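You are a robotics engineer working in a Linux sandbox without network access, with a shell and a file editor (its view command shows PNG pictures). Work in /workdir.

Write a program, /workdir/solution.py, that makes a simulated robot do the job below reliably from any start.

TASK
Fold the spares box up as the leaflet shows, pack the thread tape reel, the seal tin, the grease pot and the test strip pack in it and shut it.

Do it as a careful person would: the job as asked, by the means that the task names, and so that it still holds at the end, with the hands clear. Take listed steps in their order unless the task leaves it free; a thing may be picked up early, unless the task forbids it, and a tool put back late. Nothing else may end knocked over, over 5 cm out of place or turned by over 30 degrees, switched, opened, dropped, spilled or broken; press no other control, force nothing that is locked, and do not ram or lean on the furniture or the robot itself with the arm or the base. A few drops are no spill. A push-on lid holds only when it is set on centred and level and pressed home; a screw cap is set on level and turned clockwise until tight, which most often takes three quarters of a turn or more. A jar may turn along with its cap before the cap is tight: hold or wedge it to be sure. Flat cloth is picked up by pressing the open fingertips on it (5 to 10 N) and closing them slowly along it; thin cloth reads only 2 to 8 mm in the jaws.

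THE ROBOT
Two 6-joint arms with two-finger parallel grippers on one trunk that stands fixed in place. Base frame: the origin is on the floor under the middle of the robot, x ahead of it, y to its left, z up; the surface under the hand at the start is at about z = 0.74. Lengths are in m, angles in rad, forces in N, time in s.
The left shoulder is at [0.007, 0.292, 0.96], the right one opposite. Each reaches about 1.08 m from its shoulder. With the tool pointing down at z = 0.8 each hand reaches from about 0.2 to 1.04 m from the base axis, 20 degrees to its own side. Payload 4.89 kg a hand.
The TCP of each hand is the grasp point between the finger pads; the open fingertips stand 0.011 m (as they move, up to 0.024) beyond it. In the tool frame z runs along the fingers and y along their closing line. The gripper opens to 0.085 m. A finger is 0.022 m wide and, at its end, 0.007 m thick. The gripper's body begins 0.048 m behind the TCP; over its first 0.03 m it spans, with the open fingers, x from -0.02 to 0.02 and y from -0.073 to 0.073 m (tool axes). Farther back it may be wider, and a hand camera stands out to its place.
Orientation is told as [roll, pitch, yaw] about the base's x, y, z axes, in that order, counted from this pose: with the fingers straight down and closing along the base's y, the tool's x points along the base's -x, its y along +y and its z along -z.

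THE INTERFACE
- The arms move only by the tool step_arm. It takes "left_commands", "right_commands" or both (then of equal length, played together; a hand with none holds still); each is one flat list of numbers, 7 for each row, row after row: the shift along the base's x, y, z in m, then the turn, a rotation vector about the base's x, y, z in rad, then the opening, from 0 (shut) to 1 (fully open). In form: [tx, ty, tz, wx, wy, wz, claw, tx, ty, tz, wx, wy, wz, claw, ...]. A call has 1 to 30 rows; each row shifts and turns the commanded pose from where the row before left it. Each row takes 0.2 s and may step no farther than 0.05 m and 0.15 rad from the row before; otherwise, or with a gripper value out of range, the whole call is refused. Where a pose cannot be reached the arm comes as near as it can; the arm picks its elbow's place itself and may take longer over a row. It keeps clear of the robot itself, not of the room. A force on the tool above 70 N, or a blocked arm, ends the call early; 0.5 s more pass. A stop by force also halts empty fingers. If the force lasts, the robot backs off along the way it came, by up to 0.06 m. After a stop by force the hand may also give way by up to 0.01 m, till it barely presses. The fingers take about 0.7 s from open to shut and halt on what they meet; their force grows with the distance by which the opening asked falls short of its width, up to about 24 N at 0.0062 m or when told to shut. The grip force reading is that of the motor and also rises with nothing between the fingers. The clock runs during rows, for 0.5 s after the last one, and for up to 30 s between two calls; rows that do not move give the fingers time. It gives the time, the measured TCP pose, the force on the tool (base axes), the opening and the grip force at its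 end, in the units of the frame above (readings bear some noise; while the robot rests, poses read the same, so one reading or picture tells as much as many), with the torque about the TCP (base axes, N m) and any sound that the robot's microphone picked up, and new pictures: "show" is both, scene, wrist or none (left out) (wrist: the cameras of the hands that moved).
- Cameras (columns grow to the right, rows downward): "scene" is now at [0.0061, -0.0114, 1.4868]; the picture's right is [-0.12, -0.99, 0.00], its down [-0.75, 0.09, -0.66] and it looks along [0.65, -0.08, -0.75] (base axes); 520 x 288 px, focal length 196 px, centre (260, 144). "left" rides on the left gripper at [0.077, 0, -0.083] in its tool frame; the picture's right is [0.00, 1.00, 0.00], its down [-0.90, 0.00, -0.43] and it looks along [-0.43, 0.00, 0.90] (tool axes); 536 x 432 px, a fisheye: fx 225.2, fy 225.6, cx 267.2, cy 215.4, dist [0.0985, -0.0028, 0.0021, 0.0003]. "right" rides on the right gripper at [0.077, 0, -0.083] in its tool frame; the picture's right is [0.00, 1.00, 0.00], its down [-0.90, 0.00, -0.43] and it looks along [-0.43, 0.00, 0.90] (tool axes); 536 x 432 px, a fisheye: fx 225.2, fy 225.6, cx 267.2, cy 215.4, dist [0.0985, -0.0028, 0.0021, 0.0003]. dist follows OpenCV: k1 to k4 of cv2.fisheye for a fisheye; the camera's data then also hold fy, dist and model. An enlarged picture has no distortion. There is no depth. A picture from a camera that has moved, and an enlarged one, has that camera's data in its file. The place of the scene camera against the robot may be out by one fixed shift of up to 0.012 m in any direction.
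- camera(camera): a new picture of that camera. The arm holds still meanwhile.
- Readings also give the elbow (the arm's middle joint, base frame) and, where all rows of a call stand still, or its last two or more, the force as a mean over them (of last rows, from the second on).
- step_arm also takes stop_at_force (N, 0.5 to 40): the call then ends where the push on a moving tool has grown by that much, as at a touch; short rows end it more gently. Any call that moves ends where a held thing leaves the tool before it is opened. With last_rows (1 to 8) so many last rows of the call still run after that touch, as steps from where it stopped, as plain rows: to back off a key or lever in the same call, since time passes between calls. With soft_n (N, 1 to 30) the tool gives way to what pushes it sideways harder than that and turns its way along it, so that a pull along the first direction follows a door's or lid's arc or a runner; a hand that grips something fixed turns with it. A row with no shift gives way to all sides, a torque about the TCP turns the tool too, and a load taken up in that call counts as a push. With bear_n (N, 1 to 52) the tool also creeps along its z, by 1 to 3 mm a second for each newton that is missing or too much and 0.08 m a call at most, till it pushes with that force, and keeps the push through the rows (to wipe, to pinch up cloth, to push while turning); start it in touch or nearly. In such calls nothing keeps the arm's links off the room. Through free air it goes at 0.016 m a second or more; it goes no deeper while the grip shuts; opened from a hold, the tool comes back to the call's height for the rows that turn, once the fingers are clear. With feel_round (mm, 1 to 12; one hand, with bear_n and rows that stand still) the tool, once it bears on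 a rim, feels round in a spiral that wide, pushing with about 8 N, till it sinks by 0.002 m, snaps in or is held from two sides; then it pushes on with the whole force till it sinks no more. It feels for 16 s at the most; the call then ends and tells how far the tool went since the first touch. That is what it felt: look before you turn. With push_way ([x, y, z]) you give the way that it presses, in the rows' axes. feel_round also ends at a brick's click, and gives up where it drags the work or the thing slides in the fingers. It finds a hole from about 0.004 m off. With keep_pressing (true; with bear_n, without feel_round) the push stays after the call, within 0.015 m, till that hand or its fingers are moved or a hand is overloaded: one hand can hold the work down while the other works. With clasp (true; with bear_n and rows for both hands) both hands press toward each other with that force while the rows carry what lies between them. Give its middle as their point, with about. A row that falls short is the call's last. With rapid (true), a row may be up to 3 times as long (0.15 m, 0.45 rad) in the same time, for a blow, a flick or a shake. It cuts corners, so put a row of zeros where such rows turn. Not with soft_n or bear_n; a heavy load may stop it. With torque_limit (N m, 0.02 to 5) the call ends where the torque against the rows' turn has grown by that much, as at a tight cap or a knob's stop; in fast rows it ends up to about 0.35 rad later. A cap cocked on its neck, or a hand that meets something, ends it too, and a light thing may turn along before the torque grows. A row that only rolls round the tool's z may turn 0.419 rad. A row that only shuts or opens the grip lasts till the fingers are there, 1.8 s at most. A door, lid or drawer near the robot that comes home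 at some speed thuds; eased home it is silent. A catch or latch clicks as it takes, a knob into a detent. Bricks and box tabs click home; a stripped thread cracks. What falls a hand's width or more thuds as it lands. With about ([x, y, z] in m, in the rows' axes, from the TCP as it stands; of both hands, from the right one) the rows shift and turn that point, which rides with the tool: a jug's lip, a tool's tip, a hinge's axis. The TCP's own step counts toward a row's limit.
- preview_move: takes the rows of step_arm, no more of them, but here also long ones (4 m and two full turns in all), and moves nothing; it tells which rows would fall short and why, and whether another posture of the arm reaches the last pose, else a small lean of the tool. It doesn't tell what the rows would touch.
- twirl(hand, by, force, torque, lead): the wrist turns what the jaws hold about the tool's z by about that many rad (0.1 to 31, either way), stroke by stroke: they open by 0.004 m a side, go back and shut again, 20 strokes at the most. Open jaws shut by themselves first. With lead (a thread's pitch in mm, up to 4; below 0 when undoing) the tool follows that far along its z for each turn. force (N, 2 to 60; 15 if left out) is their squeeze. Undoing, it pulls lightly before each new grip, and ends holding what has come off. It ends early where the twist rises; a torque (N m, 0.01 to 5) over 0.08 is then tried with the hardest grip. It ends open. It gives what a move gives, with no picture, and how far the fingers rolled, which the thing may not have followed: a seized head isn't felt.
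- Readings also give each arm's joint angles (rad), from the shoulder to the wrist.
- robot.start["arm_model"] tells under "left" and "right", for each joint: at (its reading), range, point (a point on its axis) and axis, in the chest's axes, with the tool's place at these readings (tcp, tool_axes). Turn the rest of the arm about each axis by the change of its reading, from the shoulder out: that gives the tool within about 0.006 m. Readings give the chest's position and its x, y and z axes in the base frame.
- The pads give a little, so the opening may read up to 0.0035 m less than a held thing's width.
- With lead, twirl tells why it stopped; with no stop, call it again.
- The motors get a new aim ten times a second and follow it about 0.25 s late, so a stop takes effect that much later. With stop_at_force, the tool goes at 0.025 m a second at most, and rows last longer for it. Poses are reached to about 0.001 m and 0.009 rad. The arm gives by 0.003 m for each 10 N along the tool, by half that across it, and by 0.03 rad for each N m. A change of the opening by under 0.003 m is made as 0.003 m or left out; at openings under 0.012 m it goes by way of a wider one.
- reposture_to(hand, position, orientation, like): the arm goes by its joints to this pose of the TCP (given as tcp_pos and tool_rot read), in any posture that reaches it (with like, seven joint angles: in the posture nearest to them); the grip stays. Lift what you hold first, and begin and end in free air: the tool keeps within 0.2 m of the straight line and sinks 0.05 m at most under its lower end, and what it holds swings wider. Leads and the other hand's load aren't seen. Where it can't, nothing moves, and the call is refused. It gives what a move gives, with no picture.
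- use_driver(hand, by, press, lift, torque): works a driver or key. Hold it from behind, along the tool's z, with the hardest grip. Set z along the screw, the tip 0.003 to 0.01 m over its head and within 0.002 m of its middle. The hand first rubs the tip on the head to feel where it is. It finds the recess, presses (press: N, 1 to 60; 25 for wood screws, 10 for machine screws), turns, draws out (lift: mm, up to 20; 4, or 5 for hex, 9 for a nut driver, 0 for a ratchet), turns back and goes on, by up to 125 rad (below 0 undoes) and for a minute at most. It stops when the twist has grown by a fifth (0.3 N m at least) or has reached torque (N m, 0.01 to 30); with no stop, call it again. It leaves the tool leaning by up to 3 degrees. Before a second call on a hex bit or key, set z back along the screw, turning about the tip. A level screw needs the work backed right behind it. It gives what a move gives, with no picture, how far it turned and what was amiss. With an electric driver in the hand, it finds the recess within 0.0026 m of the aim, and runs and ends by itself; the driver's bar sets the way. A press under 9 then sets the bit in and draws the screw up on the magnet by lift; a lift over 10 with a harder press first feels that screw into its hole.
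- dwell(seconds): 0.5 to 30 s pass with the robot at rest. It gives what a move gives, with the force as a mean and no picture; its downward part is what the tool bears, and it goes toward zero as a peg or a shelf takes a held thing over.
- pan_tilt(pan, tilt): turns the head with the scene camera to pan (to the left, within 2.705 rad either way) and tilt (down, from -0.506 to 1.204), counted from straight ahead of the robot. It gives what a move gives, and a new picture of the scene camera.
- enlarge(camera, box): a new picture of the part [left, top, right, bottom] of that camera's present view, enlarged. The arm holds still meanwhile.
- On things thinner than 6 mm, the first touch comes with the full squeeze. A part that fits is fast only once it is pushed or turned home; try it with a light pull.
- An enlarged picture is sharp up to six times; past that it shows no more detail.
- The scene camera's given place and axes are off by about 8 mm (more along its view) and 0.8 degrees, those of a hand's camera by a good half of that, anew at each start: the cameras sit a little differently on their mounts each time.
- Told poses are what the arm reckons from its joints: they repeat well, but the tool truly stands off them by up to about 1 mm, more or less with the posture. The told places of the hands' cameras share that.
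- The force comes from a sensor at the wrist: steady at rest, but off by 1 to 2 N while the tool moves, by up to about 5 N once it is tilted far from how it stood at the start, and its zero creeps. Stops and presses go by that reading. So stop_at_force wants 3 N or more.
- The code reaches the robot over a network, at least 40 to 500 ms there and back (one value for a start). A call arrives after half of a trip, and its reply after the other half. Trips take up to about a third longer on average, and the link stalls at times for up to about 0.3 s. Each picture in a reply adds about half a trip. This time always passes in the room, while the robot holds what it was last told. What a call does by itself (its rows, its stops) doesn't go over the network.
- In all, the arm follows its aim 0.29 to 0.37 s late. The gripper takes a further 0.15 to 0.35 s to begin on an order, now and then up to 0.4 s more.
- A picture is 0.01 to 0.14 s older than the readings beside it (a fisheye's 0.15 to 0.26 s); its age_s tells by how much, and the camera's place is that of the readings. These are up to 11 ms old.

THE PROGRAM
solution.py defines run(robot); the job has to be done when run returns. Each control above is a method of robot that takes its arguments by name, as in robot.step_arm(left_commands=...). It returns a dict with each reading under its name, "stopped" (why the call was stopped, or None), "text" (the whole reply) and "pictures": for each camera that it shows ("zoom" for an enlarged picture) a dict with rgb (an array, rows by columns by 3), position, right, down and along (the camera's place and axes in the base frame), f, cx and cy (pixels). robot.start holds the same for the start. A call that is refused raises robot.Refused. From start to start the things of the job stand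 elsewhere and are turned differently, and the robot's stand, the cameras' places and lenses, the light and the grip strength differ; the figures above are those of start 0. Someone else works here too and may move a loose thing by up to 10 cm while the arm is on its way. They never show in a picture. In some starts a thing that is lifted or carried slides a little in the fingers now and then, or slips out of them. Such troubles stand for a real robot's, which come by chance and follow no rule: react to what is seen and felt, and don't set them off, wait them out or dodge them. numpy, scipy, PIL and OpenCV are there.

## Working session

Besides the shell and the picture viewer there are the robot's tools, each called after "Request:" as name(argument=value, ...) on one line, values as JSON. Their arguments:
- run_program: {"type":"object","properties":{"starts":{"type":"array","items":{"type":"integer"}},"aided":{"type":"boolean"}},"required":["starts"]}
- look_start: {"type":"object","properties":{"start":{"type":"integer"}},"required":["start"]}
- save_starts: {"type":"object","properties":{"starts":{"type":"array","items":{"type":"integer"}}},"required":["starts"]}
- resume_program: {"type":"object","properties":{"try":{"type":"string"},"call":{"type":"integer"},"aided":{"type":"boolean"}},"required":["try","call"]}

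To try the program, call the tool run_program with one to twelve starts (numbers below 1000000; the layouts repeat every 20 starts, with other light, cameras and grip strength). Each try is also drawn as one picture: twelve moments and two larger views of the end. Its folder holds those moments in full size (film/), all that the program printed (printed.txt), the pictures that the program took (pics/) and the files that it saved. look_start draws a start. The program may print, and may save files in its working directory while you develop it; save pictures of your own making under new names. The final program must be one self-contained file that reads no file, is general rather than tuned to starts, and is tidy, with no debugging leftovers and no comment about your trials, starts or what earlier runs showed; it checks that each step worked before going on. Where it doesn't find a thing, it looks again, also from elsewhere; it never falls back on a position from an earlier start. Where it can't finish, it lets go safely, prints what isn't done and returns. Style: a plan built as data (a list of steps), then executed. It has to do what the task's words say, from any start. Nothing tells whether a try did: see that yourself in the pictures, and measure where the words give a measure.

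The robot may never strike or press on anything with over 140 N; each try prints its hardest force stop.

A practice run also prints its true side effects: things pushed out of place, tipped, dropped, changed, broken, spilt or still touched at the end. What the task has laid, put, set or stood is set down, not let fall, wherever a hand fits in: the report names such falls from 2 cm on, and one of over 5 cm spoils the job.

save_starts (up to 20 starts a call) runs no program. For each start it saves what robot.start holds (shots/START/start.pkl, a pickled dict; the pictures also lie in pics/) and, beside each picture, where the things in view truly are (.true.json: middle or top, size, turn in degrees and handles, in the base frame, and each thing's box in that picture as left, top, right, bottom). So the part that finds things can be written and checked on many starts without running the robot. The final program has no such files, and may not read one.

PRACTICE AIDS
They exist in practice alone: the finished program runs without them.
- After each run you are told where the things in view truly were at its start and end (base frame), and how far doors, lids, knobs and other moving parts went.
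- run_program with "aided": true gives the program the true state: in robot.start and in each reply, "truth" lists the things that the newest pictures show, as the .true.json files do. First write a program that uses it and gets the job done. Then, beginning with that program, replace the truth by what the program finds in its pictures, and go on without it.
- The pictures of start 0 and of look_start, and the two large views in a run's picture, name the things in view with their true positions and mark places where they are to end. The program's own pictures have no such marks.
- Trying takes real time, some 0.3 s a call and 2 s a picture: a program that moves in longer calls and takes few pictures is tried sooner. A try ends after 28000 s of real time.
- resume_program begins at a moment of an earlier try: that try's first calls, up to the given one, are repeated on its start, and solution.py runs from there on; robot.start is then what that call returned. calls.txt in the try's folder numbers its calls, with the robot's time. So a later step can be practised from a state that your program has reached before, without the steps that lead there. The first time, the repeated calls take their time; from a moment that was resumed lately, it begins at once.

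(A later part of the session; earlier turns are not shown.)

View /workdir/v/scenes0.png

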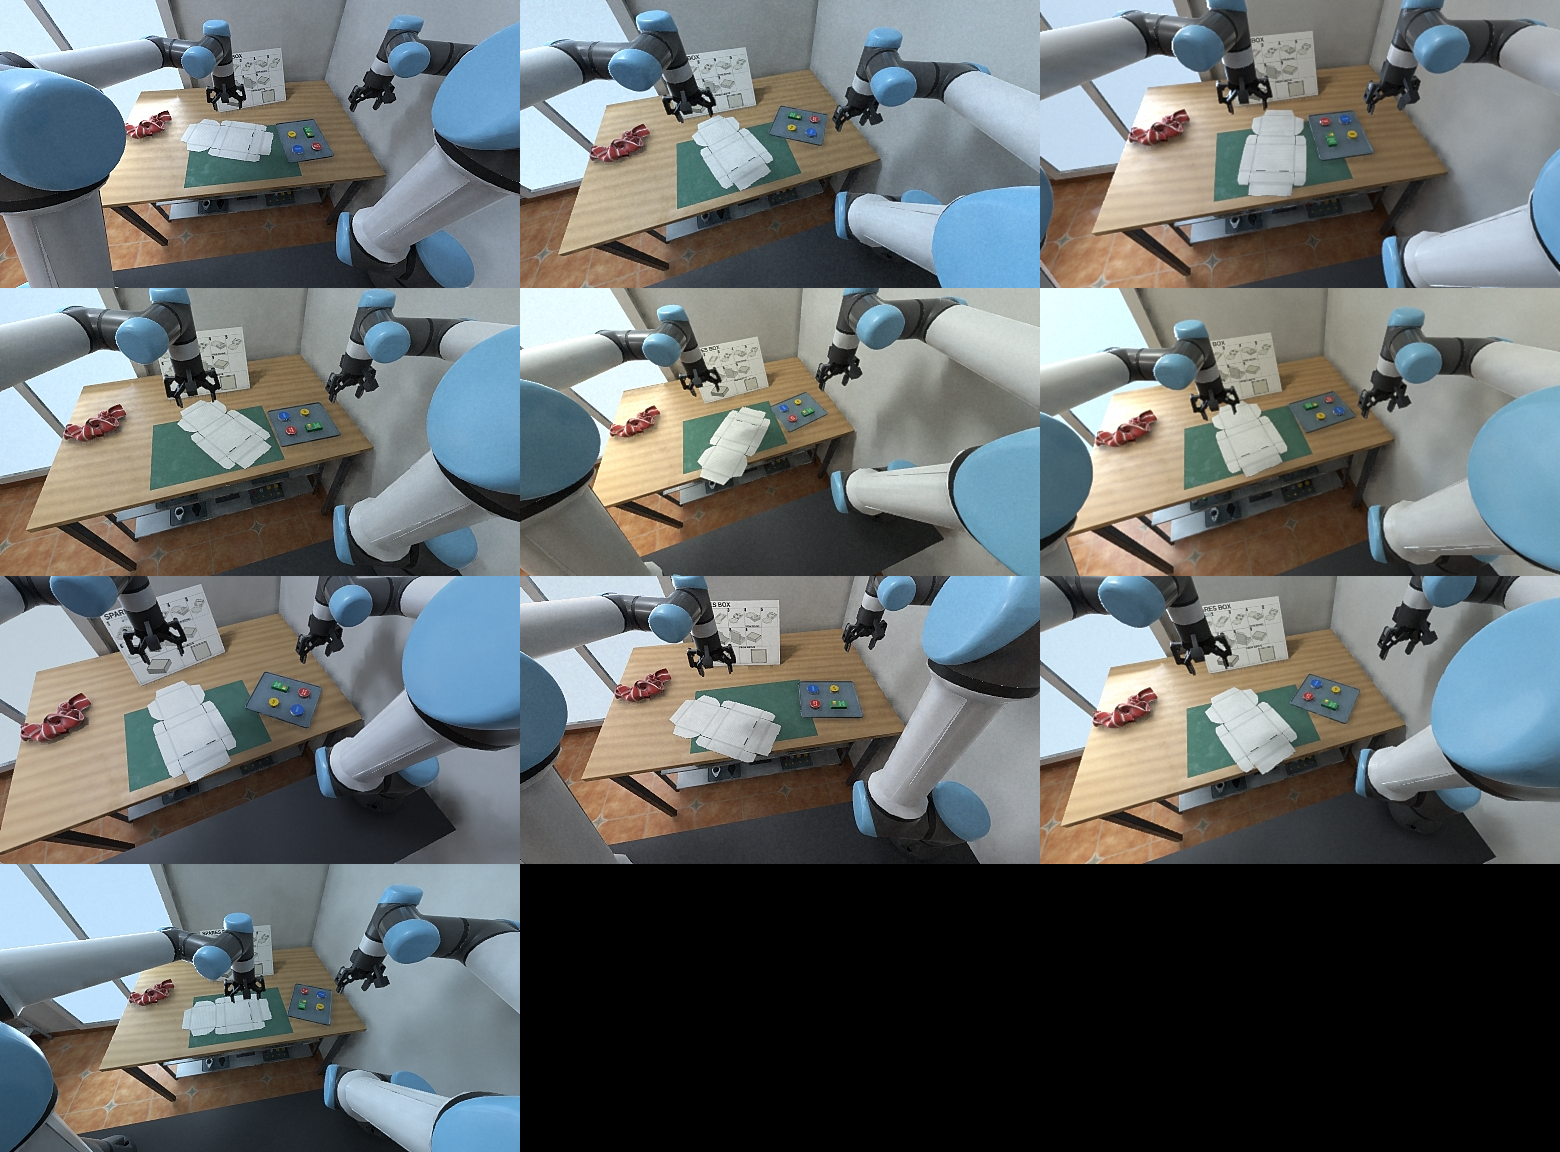

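View /workdir/v/scenes1.png

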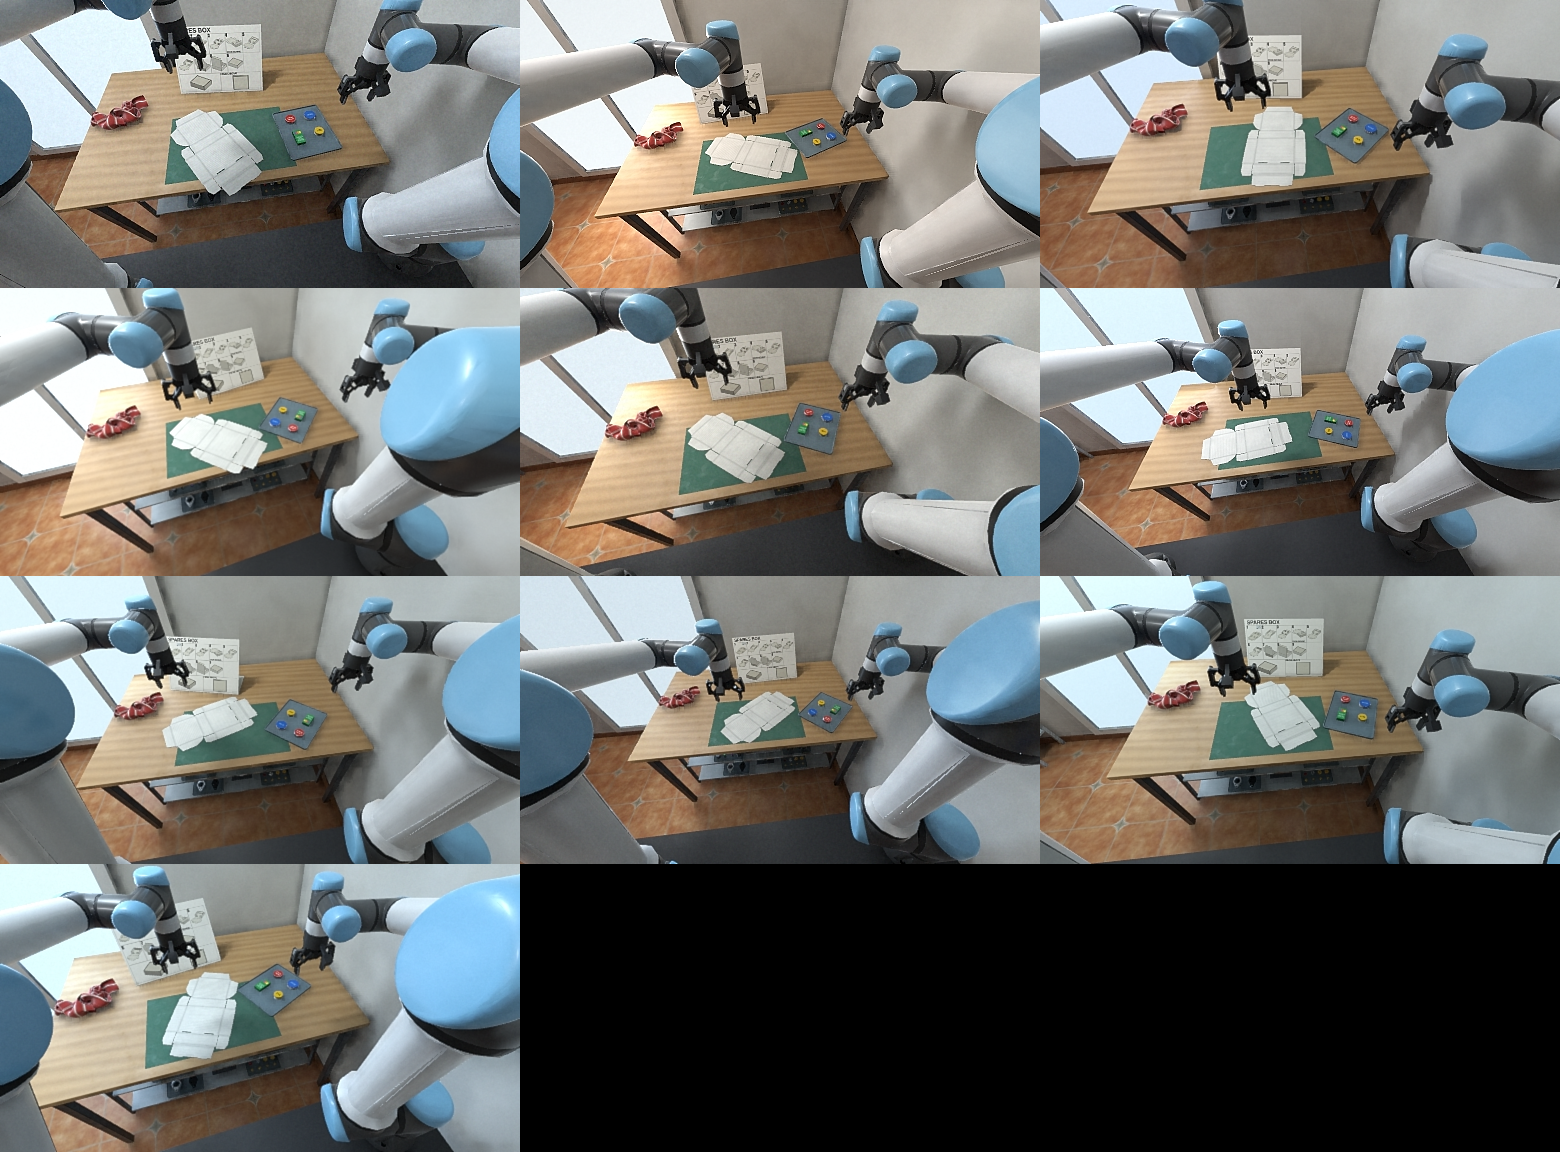

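View /workdir/v/l0.png

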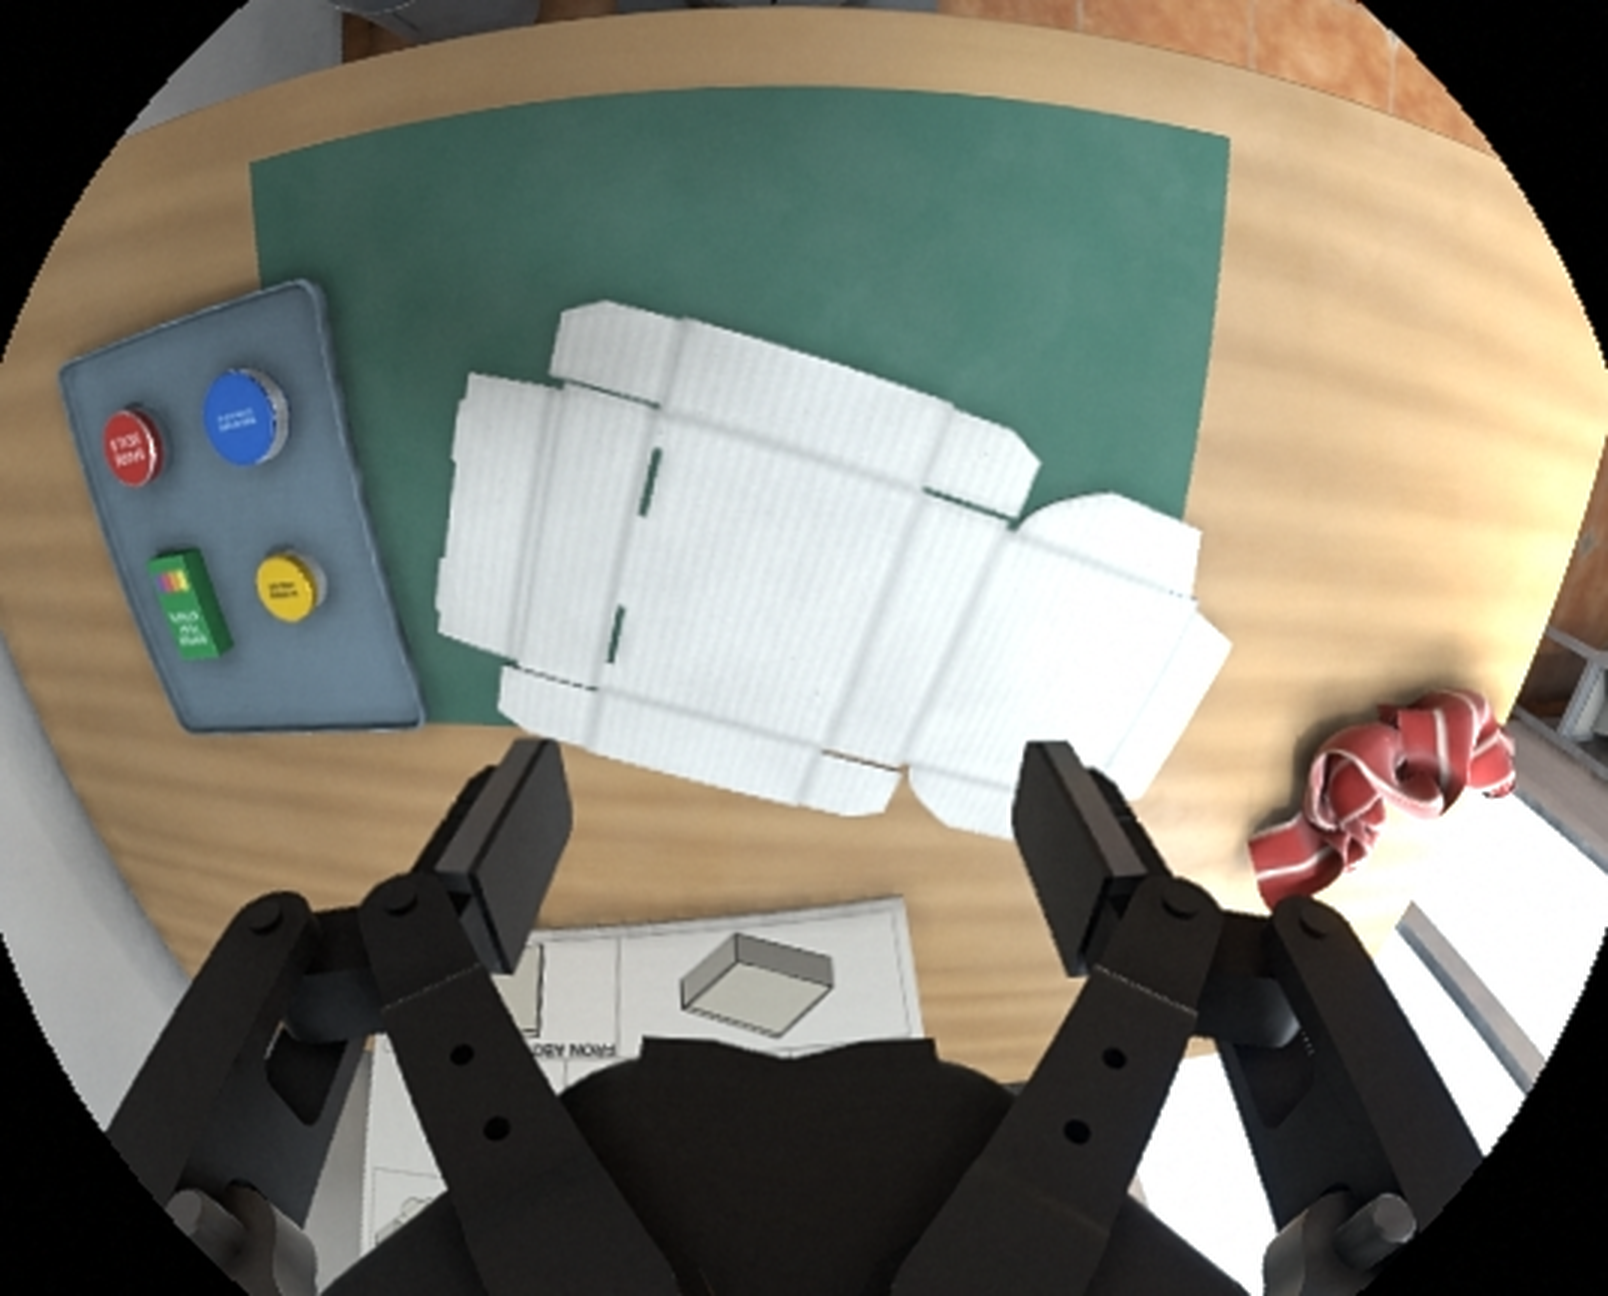

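```bash
cd /workdir; python3 - <<'E'
import json,glob,pickle
for s in range(20):
    d={}
    for f in glob.glob(f'shots/{s}/pics/*.true.json'):
        for t in json.load(open(f))['things']:
            d[t['name']]=t
    st=pickle.load(open(f'shots/{s}/start.pkl','rb'))
    b=d.get('spares box')
    print(s,b and (b['centre'],b['size'],b['yaw']), st['left_tcp_pos'],st['right_tcp_pos'],st['chest position'])
    print('    ',[(k,v['centre'],v['size'],v['yaw']) for k,v in d.items() if 'spares' not in k])
E
```

```text
0 ([0.702, 0.008, 0.741], [0.163, 0.143, 0.003], -17.0) [0.6462, 0.0332, 0.994] [0.5513, -0.4819, 1.0168] [0.0001, 0.0, 0.9599]
     [('thread tape reel', [0.589, -0.273, 0.752], [0.052, 0.052, 0.017], -86.0), ('seal tin', [0.595, -0.368, 0.753], [0.046, 0.046, 0.018], -86.0), ('grease pot', [0.688, -0.266, 0.753], [0.04, 0.04, 0.019], -86.0), ('test strip pack', [0.7, -0.361, 0.752], [0.036, 0.07, 0.017], -86.0)]
1 ([0.584, -0.009, 0.741], [0.163, 0.143, 0.003], -71.0) [0.5541, 0.082, 1.032] [0.3844, -0.408, 1.0038] [0.0001, -0.0, 0.9601]
     [('thread tape reel', [0.595, -0.389, 0.752], [0.052, 0.052, 0.017], -34.0), ('seal tin', [0.674, -0.442, 0.753], [0.046, 0.046, 0.018], -34.0), ('grease pot', [0.651, -0.306, 0.753], [0.04, 0.04, 0.019], -34.0), ('test strip pack', [0.732, -0.355, 0.752], [0.036, 0.07, 0.017], -34.0)]
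2 ([0.604, -0.03, 0.741], [0.163, 0.143, 0.003], -102.0) [0.5596, 0.0278, 1.0442] [0.4789, -0.3632, 1.0489] [-0.0001, -0.0, 0.9601]
     [('thread tape reel', [0.752, -0.375, 0.752], [0.052, 0.052, 0.017], 89.0), ('seal tin', [0.754, -0.28, 0.753], [0.046, 0.046, 0.018], 89.0), ('grease pot', [0.652, -0.373, 0.753], [0.04, 0.04, 0.019], 89.0), ('test strip pack', [0.649, -0.278, 0.752], [0.036, 0.07, 0.017], 89.0), ('goods tray', [0.683, -0.324, 0.745], [0.225, 0.27, 0.011], 89.0)]
3 ([0.681, -0.074, 0.741], [0.163, 0.143, 0.003], -59.0) [0.5604, 0.017, 1.0501] [0.4902, -0.439, 1.0204] [-0.0002, 0.0001, 0.9601]
     [('thread tape reel', [0.72, -0.333, 0.752], [0.052, 0.052, 0.017], 179.0), ('seal tin', [0.625, -0.331, 0.753], [0.046, 0.046, 0.018], 179.0), ('grease pot', [0.718, -0.433, 0.753], [0.04, 0.04, 0.019], 179.0), ('test strip pack', [0.623, -0.435, 0.752], [0.036, 0.07, 0.017], 179.0), ('goods tray', [0.669, -0.402, 0.745], [0.225, 0.27, 0.011], 179.0)]
4 ([0.605, 0.001, 0.741], [0.163, 0.143, 0.003], 52.0) [0.6464, 0.0918, 1.0084] [0.4242, -0.3667, 1.0829] [0.0001, -0.0, 0.96]
     [('thread tape reel', [0.68, -0.271, 0.752], [0.052, 0.052, 0.017], -169.0), ('seal tin', [0.587, -0.289, 0.753], [0.046, 0.046, 0.018], -169.0), ('grease pot', [0.699, -0.369, 0.753], [0.04, 0.04, 0.019], -169.0), ('test strip pack', [0.607, -0.392, 0.752], [0.036, 0.07, 0.017], -169.0)]
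5 ([0.708, -0.026, 0.741], [0.163, 0.143, 0.003], -81.0) [0.6447, 0.0498, 0.9746] [0.444, -0.4308, 1.0108] [0.0001, -0.0, 0.96]
     [('thread tape reel', [0.746, -0.47, 0.752], [0.052, 0.052, 0.017], 5.0), ('seal tin', [0.841, -0.462, 0.753], [0.046, 0.046, 0.018], 5.0), ('grease pot', [0.737, -0.371, 0.753], [0.04, 0.04, 0.019], 5.0), ('test strip pack', [0.831, -0.357, 0.752], [0.036, 0.07, 0.017], 5.0)]
6 ([0.487, 0.057, 0.741], [0.163, 0.143, 0.003], -81.0) [0.5591, 0.0421, 1.0607] [0.4734, -0.412, 0.9776] [0.0, 0.0, 0.9601]
     [('thread tape reel', [0.434, -0.355, 0.752], [0.052, 0.052, 0.017], -44.0), ('seal tin', [0.502, -0.421, 0.753], [0.046, 0.046, 0.018], -44.0), ('grease pot', [0.503, -0.283, 0.753], [0.04, 0.04, 0.019], -44.0), ('test strip pack', [0.575, -0.345, 0.752], [0.036, 0.07, 0.017], -44.0), ('goods tray', [0.518, -0.339, 0.745], [0.225, 0.27, 0.011], -44.0)]
7 ([0.54, 0.067, 0.741], [0.163, 0.143, 0.003], -30.0) [0.61, 0.0949, 0.9902] [0.638, -0.4308, 1.0083] [0.0, -0.0, 0.9601]
     [('thread tape reel', [0.696, -0.301, 0.752], [0.052, 0.052, 0.017], 171.0), ('seal tin', [0.602, -0.286, 0.753], [0.046, 0.046, 0.018], 171.0), ('grease pot', [0.68, -0.4, 0.753], [0.04, 0.04, 0.019], 171.0), ('test strip pack', [0.585, -0.39, 0.752], [0.036, 0.07, 0.017], 171.0), ('goods tray', [0.635, -0.362, 0.745], [0.225, 0.27, 0.011], 171.0)]
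8 ([0.516, -0.017, 0.741], [0.163, 0.143, 0.003], -69.0) [0.5573, 0.0598, 1.0626] [0.4429, -0.4975, 1.0692] [0.0, 0.0, 0.96]
     [('thread tape reel', [0.696, -0.351, 0.752], [0.052, 0.052, 0.017], 137.0), ('seal tin', [0.627, -0.286, 0.753], [0.046, 0.046, 0.018], 137.0), ('grease pot', [0.627, -0.424, 0.753], [0.04, 0.04, 0.019], 137.0), ('test strip pack', [0.554, -0.362, 0.752], [0.036, 0.07, 0.017], 137.0)]
9 ([0.627, 0.001, 0.741], [0.163, 0.143, 0.003], 0.0) [0.4721, -0.0401, 1.002] [0.3894, -0.4031, 1.0696] [0.0, 0.0002, 0.9599]
     [('thread tape reel', [0.667, -0.489, 0.752], [0.052, 0.052, 0.017], 63.0), ('seal tin', [0.709, -0.404, 0.753], [0.046, 0.046, 0.018], 63.0), ('grease pot', [0.577, -0.445, 0.753], [0.04, 0.04, 0.019], 63.0), ('test strip pack', [0.615, -0.357, 0.752], [0.036, 0.07, 0.017], 63.0)]
10 ([0.501, 0.083, 0.741], [0.163, 0.143, 0.003], -59.0) [0.6168, 0.1385, 1.076] [0.4756, -0.3964, 0.9942] [0.0001, -0.0001, 0.96]
     [('thread tape reel', [0.645, -0.332, 0.752], [0.052, 0.052, 0.017], 97.0), ('seal tin', [0.634, -0.238, 0.753], [0.046, 0.046, 0.018], 97.0), ('grease pot', [0.546, -0.344, 0.753], [0.04, 0.04, 0.019], 97.0), ('test strip pack', [0.53, -0.25, 0.752], [0.036, 0.07, 0.017], 97.0), ('goods tray', [0.57, -0.291, 0.745], [0.225, 0.27, 0.011], 97.0)]
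11 ([0.684, -0.013, 0.741], [0.163, 0.143, 0.003], -23.0) [0.558, 0.0504, 1.0611] [0.5159, -0.3794, 0.9926] [-0.0001, 0.0, 0.9599]
     [('thread tape reel', [0.75, -0.403, 0.752], [0.052, 0.052, 0.017], 20.0), ('seal tin', [0.839, -0.37, 0.753], [0.046, 0.046, 0.018], 20.0), ('grease pot', [0.715, -0.309, 0.753], [0.04, 0.04, 0.019], 20.0), ('test strip pack', [0.803, -0.271, 0.752], [0.036, 0.07, 0.017], 20.0), ('goods tray', [0.773, -0.32, 0.745], [0.225, 0.27, 0.011], 20.0)]
12 ([0.653, 0.01, 0.741], [0.163, 0.143, 0.003], -98.0) [0.5562, 0.0694, 1.0657] [0.4034, -0.3899, 0.9969] [0.0, 0.0001, 0.96]
     [('thread tape reel', [0.713, -0.425, 0.752], [0.052, 0.052, 0.017], 39.0), ('seal tin', [0.787, -0.365, 0.753], [0.046, 0.046, 0.018], 39.0), ('grease pot', [0.65, -0.347, 0.753], [0.04, 0.04, 0.019], 39.0), ('test strip pack', [0.721, -0.283, 0.752], [0.036, 0.07, 0.017], 39.0), ('goods tray', [0.708, -0.339, 0.745], [0.225, 0.27, 0.011], 39.0)]
13 ([0.657, -0.073, 0.741], [0.163, 0.143, 0.003], -43.0) [0.5607, 0.0076, 1.0816] [0.4807, -0.5383, 1.031] [0.0, -0.0, 0.9599]
     [('thread tape reel', [0.704, -0.326, 0.752], [0.052, 0.052, 0.017], -134.0), ('seal tin', [0.638, -0.394, 0.753], [0.046, 0.046, 0.018], -134.0), ('grease pot', [0.776, -0.396, 0.753], [0.04, 0.04, 0.019], -134.0), ('test strip pack', [0.713, -0.467, 0.752], [0.036, 0.07, 0.017], -134.0), ('goods tray', [0.719, -0.411, 0.745], [0.225, 0.27, 0.011], -134.0)]
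14 ([0.516, 0.036, 0.741], [0.163, 0.143, 0.003], -43.0) [0.5531, 0.0901, 1.0816] [0.4181, -0.3731, 1.0233] [-0.0001, 0.0001, 0.9598]
     [('thread tape reel', [0.609, -0.39, 0.752], [0.052, 0.052, 0.017], 59.0), ('seal tin', [0.658, -0.308, 0.753], [0.046, 0.046, 0.018], 59.0), ('grease pot', [0.524, -0.339, 0.753], [0.04, 0.04, 0.019], 59.0), ('test strip pack', [0.568, -0.255, 0.752], [0.036, 0.07, 0.017], 59.0), ('goods tray', [0.575, -0.311, 0.745], [0.225, 0.27, 0.011], 59.0)]
15 ([0.62, 0.108, 0.741], [0.163, 0.143, 0.003], 7.0) [0.5542, 0.0818, 1.0178] [0.4965, -0.4475, 0.9739] [-0.0001, 0.0001, 0.9601]
     [('thread tape reel', [0.555, -0.369, 0.752], [0.052, 0.052, 0.017], -25.0), ('seal tin', [0.641, -0.41, 0.753], [0.046, 0.046, 0.018], -25.0), ('grease pot', [0.598, -0.279, 0.753], [0.04, 0.04, 0.019], -25.0), ('test strip pack', [0.686, -0.315, 0.752], [0.036, 0.07, 0.017], -25.0), ('goods tray', [0.63, -0.327, 0.745], [0.225, 0.27, 0.011], -25.0)]
16 ([0.762, 0.096, 0.741], [0.163, 0.143, 0.003], 20.0) [0.6894, 0.2438, 1.023] [0.5651, -0.4092, 1.0162] [-0.0001, -0.0001, 0.9601]
     [('thread tape reel', [0.648, -0.197, 0.752], [0.052, 0.052, 0.017], -132.0), ('seal tin', [0.585, -0.268, 0.753], [0.046, 0.046, 0.018], -132.0), ('grease pot', [0.723, -0.264, 0.753], [0.04, 0.04, 0.019], -132.0), ('test strip pack', [0.663, -0.338, 0.752], [0.036, 0.07, 0.017], -132.0), ('goods tray', [0.667, -0.281, 0.745], [0.225, 0.27, 0.011], -132.0)]
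17 ([0.785, -0.015, 0.741], [0.163, 0.143, 0.003], 41.0) [0.6015, 0.1361, 1.0008] [0.5659, -0.4347, 0.9745] [-0.0001, 0.0, 0.96]
     [('thread tape reel', [0.715, -0.282, 0.752], [0.052, 0.052, 0.017], -135.0), ('seal tin', [0.648, -0.349, 0.753], [0.046, 0.046, 0.018], -135.0), ('grease pot', [0.786, -0.353, 0.753], [0.04, 0.04, 0.019], -135.0), ('test strip pack', [0.722, -0.423, 0.752], [0.036, 0.07, 0.017], -135.0), ('goods tray', [0.729, -0.367, 0.745], [0.225, 0.27, 0.011], -135.0)]
18 ([0.698, -0.012, 0.741], [0.163, 0.143, 0.003], -66.0) [0.5472, 0.1224, 1.043] [0.4045, -0.3883, 0.977] [-0.0002, -0.0, 0.96]
     [('thread tape reel', [0.744, -0.412, 0.752], [0.052, 0.052, 0.017], 67.0), ('seal tin', [0.781, -0.325, 0.753], [0.046, 0.046, 0.018], 67.0), ('grease pot', [0.652, -0.373, 0.753], [0.04, 0.04, 0.019], 67.0), ('test strip pack', [0.685, -0.284, 0.752], [0.036, 0.07, 0.017], 67.0), ('goods tray', [0.699, -0.339, 0.745], [0.225, 0.27, 0.011], 67.0)]
19 ([0.613, 0.031, 0.741], [0.163, 0.143, 0.003], -111.0) [0.6446, 0.0514, 0.9963] [0.5323, -0.3699, 0.983] [-0.0001, 0.0001, 0.96]
     [('thread tape reel', [0.694, -0.401, 0.752], [0.052, 0.052, 0.017], 28.0), ('seal tin', [0.778, -0.357, 0.753], [0.046, 0.046, 0.018], 28.0), ('grease pot', [0.648, -0.313, 0.753], [0.04, 0.04, 0.019], 28.0), ('test strip pack', [0.729, -0.264, 0.752], [0.036, 0.07, 0.017], 28.0), ('goods tray', [0.706, -0.316, 0.745], [0.225, 0.27, 0.011], 28.0)]
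```

```bash
cd /workdir; cat > solution.py <<'E'
import numpy as np, json
from PIL import Image
def run(robot):
    print(json.dumps(robot.start.get('truth'))[:200])
    r=robot.step_arm(left_commands=[0,0.04,0,0,0,0,1]*6, show='both')
    r=robot.enlarge(camera='scene',box=[165,15,275,105])
    r=robot.enlarge(camera='scene',box=[175,22,235,62])
    r=robot.enlarge(camera='scene',box=[150,95,290,205])
    print(r['text'])
    r=robot.step_arm(left_commands=[0,-0.04,0,0,0,0,1]*6+[0.015,0,-0.012,0,-0.1,0,1]*6, show='both')
    print(r['text'])
    r=robot.enlarge(camera='left',box=[118,60,418,330])
    for t in r.get('truth',{}).get('things',[]) if isinstance(r.get('truth'),dict) else r.get('truth',[]): print(t)
E
python3 -c "import mujoco; print(mujoco.__version__)"; python3 -m pip list 2>/dev/null | head -40; ls /usr/local/lib/python3.13/site-packages
```

```text
(no output)
```

Request:
run_program(starts=[10], aided=true)

```text
start 10: the program ran to its end; ended at 7 s after 6 calls; force stops 0; side effects: none; picture: runs/002_start10/film.png
truly, at the start (base frame, m): spares box middle [0.501, 0.083, 0.741], turned -59.0 degrees; thread tape reel middle [0.645, -0.332, 0.752], turned 97.0 degrees; spares box inside top [0.503, 0.084, 0.743], turned -59.0 degrees; seal tin middle [0.634, -0.238, 0.753], turned 97.0 degrees; grease pot middle [0.546, -0.344, 0.753], turned 97.0 degrees; test strip pack middle [0.53, -0.25, 0.752], turned 97.0 degrees; goods tray middle [0.57, -0.291, 0.745], turned 97.0 degrees; spares box back wall middle [0.583, 0.132, 0.741], turned to -0.0 degrees (shut 90.0, open 0.0); spares box lid middle [0.661, 0.178, 0.741], turned to 0.0 degrees (shut 90.0, open 0.0); spares box right back ear middle [0.636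, 0.041, 0.741], turned to 0.0 degrees (shut 90.0, open 0.0); spares box right lid wing middle [0.711, 0.098, 0.741], turned to 0.0 degrees (shut 90.0, open 0.0); spares box left back ear middle [0.529, 0.222, 0.741], turned to 0.0 degrees (shut 90.0, open 0.0); spares box left lid wing middle [0.615, 0.261, 0.741], turned to 0.0 degrees (shut 90.0, open 0.0); spares box lid flap middle [0.734, 0.221, 0.741], turned to 0.0 degrees (shut 90.0, open 0.0); spares box right side middle [0.555, -0.007, 0.741], turned to -0.0 degrees (shut 90.0, open 0.0); spares box left side middle [0.448, 0.174, 0.741], turned to 0.0 degrees (shut 90.0, open 0.0)
truly, at the end (base frame, m): spares box middle [0.501, 0.083, 0.741], turned -59.0 degrees; thread tape reel middle [0.645, -0.332, 0.752], turned 97.0 degrees; spares box inside top [0.503, 0.084, 0.743], turned -59.0 degrees; seal tin middle [0.634, -0.238, 0.753], turned 97.0 degrees; grease pot middle [0.546, -0.344, 0.753], turned 97.0 degrees; test strip pack middle [0.53, -0.25, 0.752], turned 97.0 degrees; spares box right lid wing middle [0.711, 0.098, 0.741], turned to 0.0 degrees (shut 90.0, open 0.0); spares box lid middle [0.661, 0.178, 0.741], turned to 0.0 degrees (shut 90.0, open 0.0); spares box lid flap middle [0.734, 0.221, 0.741], turned to 0.0 degrees (shut 90.0, open 0.0); goods tray middle [0.57, -0.291, 0.745], turned 97.0 degrees; spares box right back ear middle [0.636, 0.041, 0.741], turned to 0.0 degrees (shut 90.0, open 0.0); spares box back wall middle [0.583, 0.132, 0.741], turned to -0.0 degrees (shut 90.0, open 0.0); spares box left lid wing middle [0.615, 0.261, 0.741], turned to 0.0 degrees (shut 90.0, open 0.0); spares box left back ear middle [0.529, 0.222, 0.741], turned to 0.0 degrees (shut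 90.0, open 0.0); box leaflet middle [0.982, 0.051, 0.873], turned -96.0 degrees; spares box right side middle [0.555, -0.007, 0.741], turned to -0.0 degrees (shut 90.0, open 0.0)
truly, parts that move: spares box back wall turns from 90 (shut) to 0 (open) degrees: -0 at the start, -0 to -0 on the way, -0 at the end; spares box lid turns from 90 (shut) to 0 (open) degrees: 0 at the start, 0 to 0 on the way, 0 at the end; spares box right back ear turns from 90 (shut) to 0 (open) degrees: 0 at the start, 0 to 0 on the way, 0 at the end; spares box right lid wing turns from 90 (shut) to 0 (open) degrees: 0 at the start, 0 to 0 on the way, 0 at the end; spares box left back ear turns from 90 (shut) to 0 (open) degrees: 0 at the start, 0 to 0 on the way, 0 at the end; spares box left lid wing turns from 90 (shut) to 0 (open) degrees: 0 at the start, 0 to 0 on the way, 0 at the end; spares box lid flap turns from 90 (shut) to 0 (open) degrees: 0 at the start, 0 to 0 on the way, 0 at the end; spares box right side turns from 90 (shut) to 0 (open) degrees: -0 at the start, -0 to -0 on the way, -0 at the end
: 97.0, 'tilt': 0, 'foot_top_z': [0.744, 0.761]}
{'name': 'spares box inside', 'top': [0.503, 0.084, 0.743], 'size': [0.136, 0.106], 'yaw': -59.0}
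{'name': 'seal tin', 'centre': [0.634, -0.238, 0.753], 'size': [0.046, 0.046, 0.018], 'yaw': 97.0, 'tilt': 0, 'foot_top_z': [0.744, 0.762]}
{'name': 'grease pot', 'centre': [0.546, -0.344, 0.753], 'size': [0.04, 0.04, 0.019], 'yaw': 97.0, 'tilt': 0, 'foot_top_z': [0.744, 0.763]}
{'name': 'test strip pack', 'centre': [0.53, -0.25, 0.752], 'size': [0.036, 0.07, 0.017], 'yaw': 97.0, 'tilt': 0, 'foot_top_z': [0.744, 0.761]}
{'name': 'spares box right lid wing', 'centre': [0.711, 0.098, 0.741], 'handles': [[0.727, 0.092, 0.741]], 'moves': 'turns', 'axis': [-0.86, -0.51, 0.0], 'pivot': [0.7, 0.112, 0.741], 'now': 0.0, 'shut_open': [90.0, 0.0]}
{'name': 'spares box lid', 'centre': [0.661, 0.178, 0.741], 'moves': 'turns', 'axis': [0.51, -0.86, 0.0], 'pivot': [0.603, 0.144, 0.741], 'now': 0.0, 'shut_open': [90.0, 0.0]}
{'name': 'spares box lid flap', 'centre': [0.734, 0.221, 0.741], 'handles': [[0.744, 0.227, 0.741]], 'moves': 'turns', 'axis': [0.51, -0.86, 0.0], 'pivot': [0.718, 0.212, 0.741], 'now': 0.0, 'shut_open': [90.0, 0.0]}
{'name': 'goods tray', 'centre': [0.57, -0.291, 0.745], 'size': [0.225, 0.27, 0.011], 'yaw': 97.0, 'tilt': 0, 'foot_top_z': [0.74, 0.751]}
{'name': 'spares box right back ear', 'centre': [0.636, 0.041, 0.741], 'handles': [[0.651, 0.055, 0.741]], 'moves': 'turns', 'axis': [0.51, -0.86, 0.0], 'pivot': [0.614, 0.027, 0.741], 'now': 0.0, 'shut_open': [90.0, 0.0]}
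{'name': 'spares box back wall', 'centre': [0.583, 0.132, 0.741], 'moves': 'turns', 'axis': [0.51, -0.86, 0.0], 'pivot': [0.563, 0.12, 0.741], 'now': -0.0, 'shut_open': [90.0, 0.0]}
{'name': 'spares box left lid wing', 'centre': [0.615, 0.261, 0.741], 'handles': [[0.617, 0.278, 0.741]], 'moves': 'turns', 'axis': [0.86, 0.51, 0.0], 'pivot': [0.621, 0.244, 0.741], 'now': 0.0, 'shut_open': [90.0, 0.0]}
{'name': 'spares box left back ear', 'centre': [0.529, 0.222, 0.741], 'handles': [[0.551, 0.224, 0.741]], 'moves': 'turns', 'axis': [0.51, -0.86, 0.0], 'pivot': [0.506, 0.209, 0.741], 'now': 0.0, 'shut_open': [90.0, 0.0]}
{'name': 'box leaflet', 'centre': [0.982, 0.051, 0.873], 'size': [0.42, 0.193, 0.265], 'yaw': -96.0, 'tilt': 0, 'foot_top_z': [0.74, 1.005]}
{'name': 'spares box right side', 'centre': [0.555, -0.007, 0.741], 'moves': 'turns', 'axis': [-0.86, -0.51, 0.0], 'pivot': [0.543, 0.013, 0.741], 'now': -0.0, 'shut_open': [90.0, 0.0]}
```

```bash
cd /workdir; ls -R runs | head -60; cat runs/002_start10/calls.txt; head -c 3500 runs/002_start10/printed.txt
```

```text
runs:
002_start10

runs/002_start10:
calls.txt
film
film.png
pics
printed.txt
solution.py

runs/002_start10/film:
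00_0s.png
01_0s.png
02_2s.png
03_2s.png
04_2s.png
05_2s.png
06_6s.png
07_6s.png
08_6s.png
09_6s.png
10_7s.png
11_7s.png

runs/002_start10/pics:
000_left.json
000_left.png
000_right.json
000_right.png
000_scene.json
000_scene.png
001_left.json
001_left.png
001_scene.json
001_scene.png
002_zoom.json
002_zoom.png
003_zoom.json
003_zoom.png
004_zoom.json
004_zoom.png
005_left.json
005_left.png
005_scene.json
005_scene.png
006_zoom.json
006_zoom.png
1 2.0 s step_arm
2 2.2 s enlarge
3 2.4 s enlarge
4 2.7 s enlarge
5 6.1 s step_arm
6 6.4 s enlarge
[{"name": "spares box", "centre": [0.501, 0.083, 0.741], "size": [0.163, 0.143, 0.003], "yaw": -59.0, "tilt": 0, "foot_top_z": [0.74, 0.743]}, {"name": "thread tape reel", "centre": [0.645, -0.332, 0.
2.62 times; it has an f, cx and cy of its own
t: 6.1
left_tcp_pos: [0.7068, 0.1383, 1.004]
left_tool_rot: [0.004, -0.597, 0.0]
left_contact_force: [0.2, 1.9, 0.5]
left_torque: [-0.21, 0.05, -0.15]
left_opening: 0.0851
left_grip_force: 0.0
left_joint angles: [0.274, 0.367, 0.0, 1.763, 2.707, 1.728, 0.229]
left_elbow: [0.2052, 0.3721, 1.3571]
right_tcp_pos: [0.4755, -0.3966, 0.9942]
right_tool_rot: [0.0, -0.004, -0.003]
right_contact_force: [-0.2, -0.8, 0.3]
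right_torque: [0.13, 0.01, 0.0]
right_opening: 0.0851
right_grip_force: 0.0
right_joint angles: [-0.272, -0.169, 0.0, 2.114, 1.946, 1.569, -0.269]
right_elbow: [-0.007, -0.394, 1.3789]
left joints allow a turn about the tool's z of: [3.142, -2.793]
chest position: [0.0001, -0.0001, 0.96]
chest axes: [[1.0, 0.0, 0.0], [0.0, 1.0, 0.0], [0.0, 0.0, 1.0]]
head pan, tilt: [-0.15, 0.946]
{'name': 'spares box', 'centre': [0.501, 0.083, 0.741], 'size': [0.163, 0.143, 0.003], 'yaw': -59.0, 'tilt': 0, 'foot_top_z': [0.74, 0.743]}
{'name': 'thread tape reel', 'centre': [0.645, -0.332, 0.752], 'size': [0.052, 0.052, 0.017], 'yaw': 97.0, 'tilt': 0, 'foot_top_z': [0.744, 0.761]}
{'name': 'spares box inside', 'top': [0.503, 0.084, 0.743], 'size': [0.136, 0.106], 'yaw': -59.0}
{'name': 'seal tin', 'centre': [0.634, -0.238, 0.753], 'size': [0.046, 0.046, 0.018], 'yaw': 97.0, 'tilt': 0, 'foot_top_z': [0.744, 0.762]}
{'name': 'grease pot', 'centre': [0.546, -0.344, 0.753], 'size': [0.04, 0.04, 0.019], 'yaw': 97.0, 'tilt': 0, 'foot_top_z': [0.744, 0.763]}
{'name': 'test strip pack', 'centre': [0.53, -0.25, 0.752], 'size': [0.036, 0.07, 0.017], 'yaw': 97.0, 'tilt': 0, 'foot_top_z': [0.744, 0.761]}
{'name': 'spares box right lid wing', 'centre': [0.711, 0.098, 0.741], 'handles': [[0.727, 0.092, 0.741]], 'moves': 'turns', 'axis': [-0.86, -0.51, 0.0], 'pivot': [0.7, 0.112, 0.741], 'now': 0.0, 'shut_open': [90.0, 0.0]}
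{'name': 'spares box lid', 'centre': [0.661, 0.178, 0.741], 'moves': 'turns', 'axis': [0.51, -0.86, 0.0], 'pivot': [0.603, 0.144, 0.741], 'now': 0.0, 'shut_open': [90.0, 0.0]}
{'name': 'spares box lid flap', 'centre': [0.734, 0.221, 0.741], 'handles': [[0.744, 0.227, 0.741]], 'moves': 'turns', 'axis': [0.51, -0.86, 0.0], 'pivot': [0.718, 0.212, 0.741], 'now': 0.0, 'shut_open': [90.0, 0.0]}
{'name': 'goods tray', 'centre': [0.57, -0.291, 0.745], 'size': [0.225, 0.27, 0.011], 'yaw': 97.0, 'tilt': 0, 'foot_top_z': [0.74, 0.751]}
{'name': 'spares box right back ear', 'centre': [0.636, 0.041, 0.741], 'handles': [[0.651, 0.055, 0.741]], 'moves': 'turns', 'axis': [0.51, -0.86, 0.0], 'pivot': [0.614, 0.027, 0.741], 'now': 0.0, 'shut_open': [90.0, 0.0]}
{'name': 'spares box back wall', 'centre': [0.583, 0.132, 0.741], 'moves': 'turns', 'axis': [0.51, -0.86, 0.0], 'pivot': [0.563, 0.12, 0.741], 'now': -0.0, 'shut_open': [90.0, 0.0]}
{'name': 'spares box left lid wing', 'centre': [0.615, 0.261, 0.741], 'handles': [[0.617, 0.278, 0.741]], 'moves': 'turns', 'axis': [0.86, 0.51, 0.0], 'pivot': [0.621, 0.244, 0.741], 'now': 0.0, 'shut_open': [90.0, 0.0]}
{'name': 'spares box left back ear', 'centre': [0.529, 0.222, 0.741], 'handles': [[0.551, 0.224, 0.741]], 'moves': 'turns', 'axis': [0.51, -0.86, 0.0], 'pivot': [0.506, 0.209, 0.741], 'now': 0.0, 'shut_open': [90.0, 0.0]}
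{'name': 'box leaflet', 'centre': [0.982,
```

View /workdir/runs/002_start10/pics/002_zoom.png

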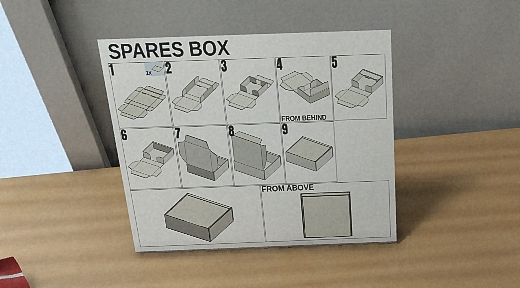

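View /workdir/runs/002_start10/pics/006_zoom.png

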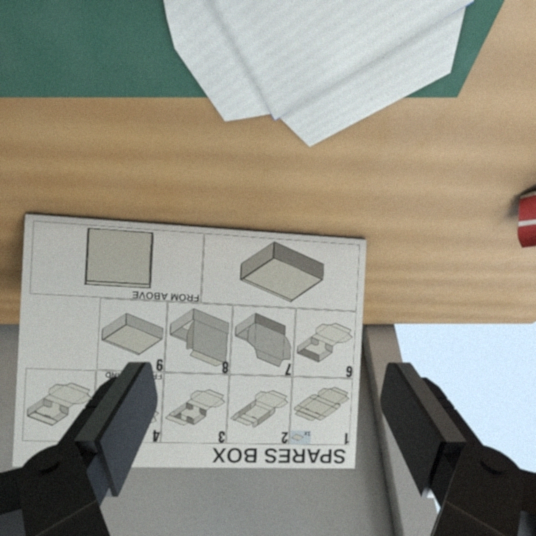

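View /workdir/runs/002_start10/film.png

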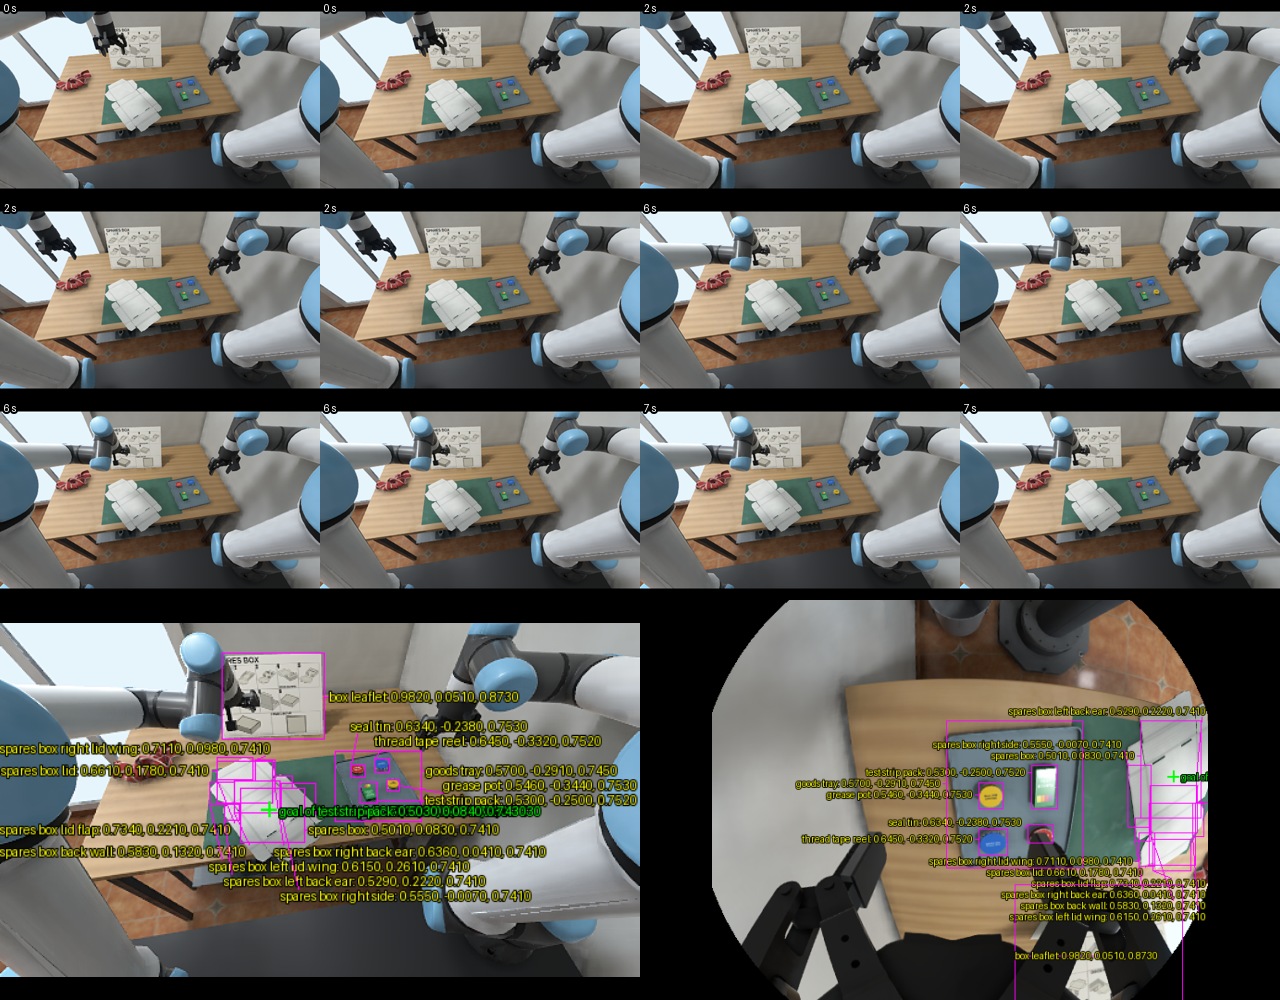

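```bash
cd /workdir; cat > solution.py <<'E'
import numpy as np, json
from PIL import Image
def run(robot):
    r=robot.step_arm(left_commands=[0,0.04,0,0,0,0,1]*6)
    for b in ([186,32,226,55],[215,32,252,55],[188,52,228,75],[212,52,250,75],[190,70,250,95]):
        r=robot.enlarge(camera='scene',box=b)
    # above the blank
    r=robot.step_arm(left_commands=[-0.005,-0.028,-0.005,0,0.03,0,1]*10, show='wrist')
    for b in ([118,40,268,190],[268,40,418,190],[118,150,268,300],[268,150,418,300]):
        r=robot.enlarge(camera='left',box=b)
    r=robot.step_arm(left_commands=[0.022,-0.005,-0.003,0,-0.135,0,1]*10, show='both')
    print(r['text'])
    for b in ([130,90,400,330],[160,170,270,280],[220,170,330,280],[280,170,390,280]):
        r=robot.enlarge(camera='left',box=b)
E
```

```text
(no output)
```

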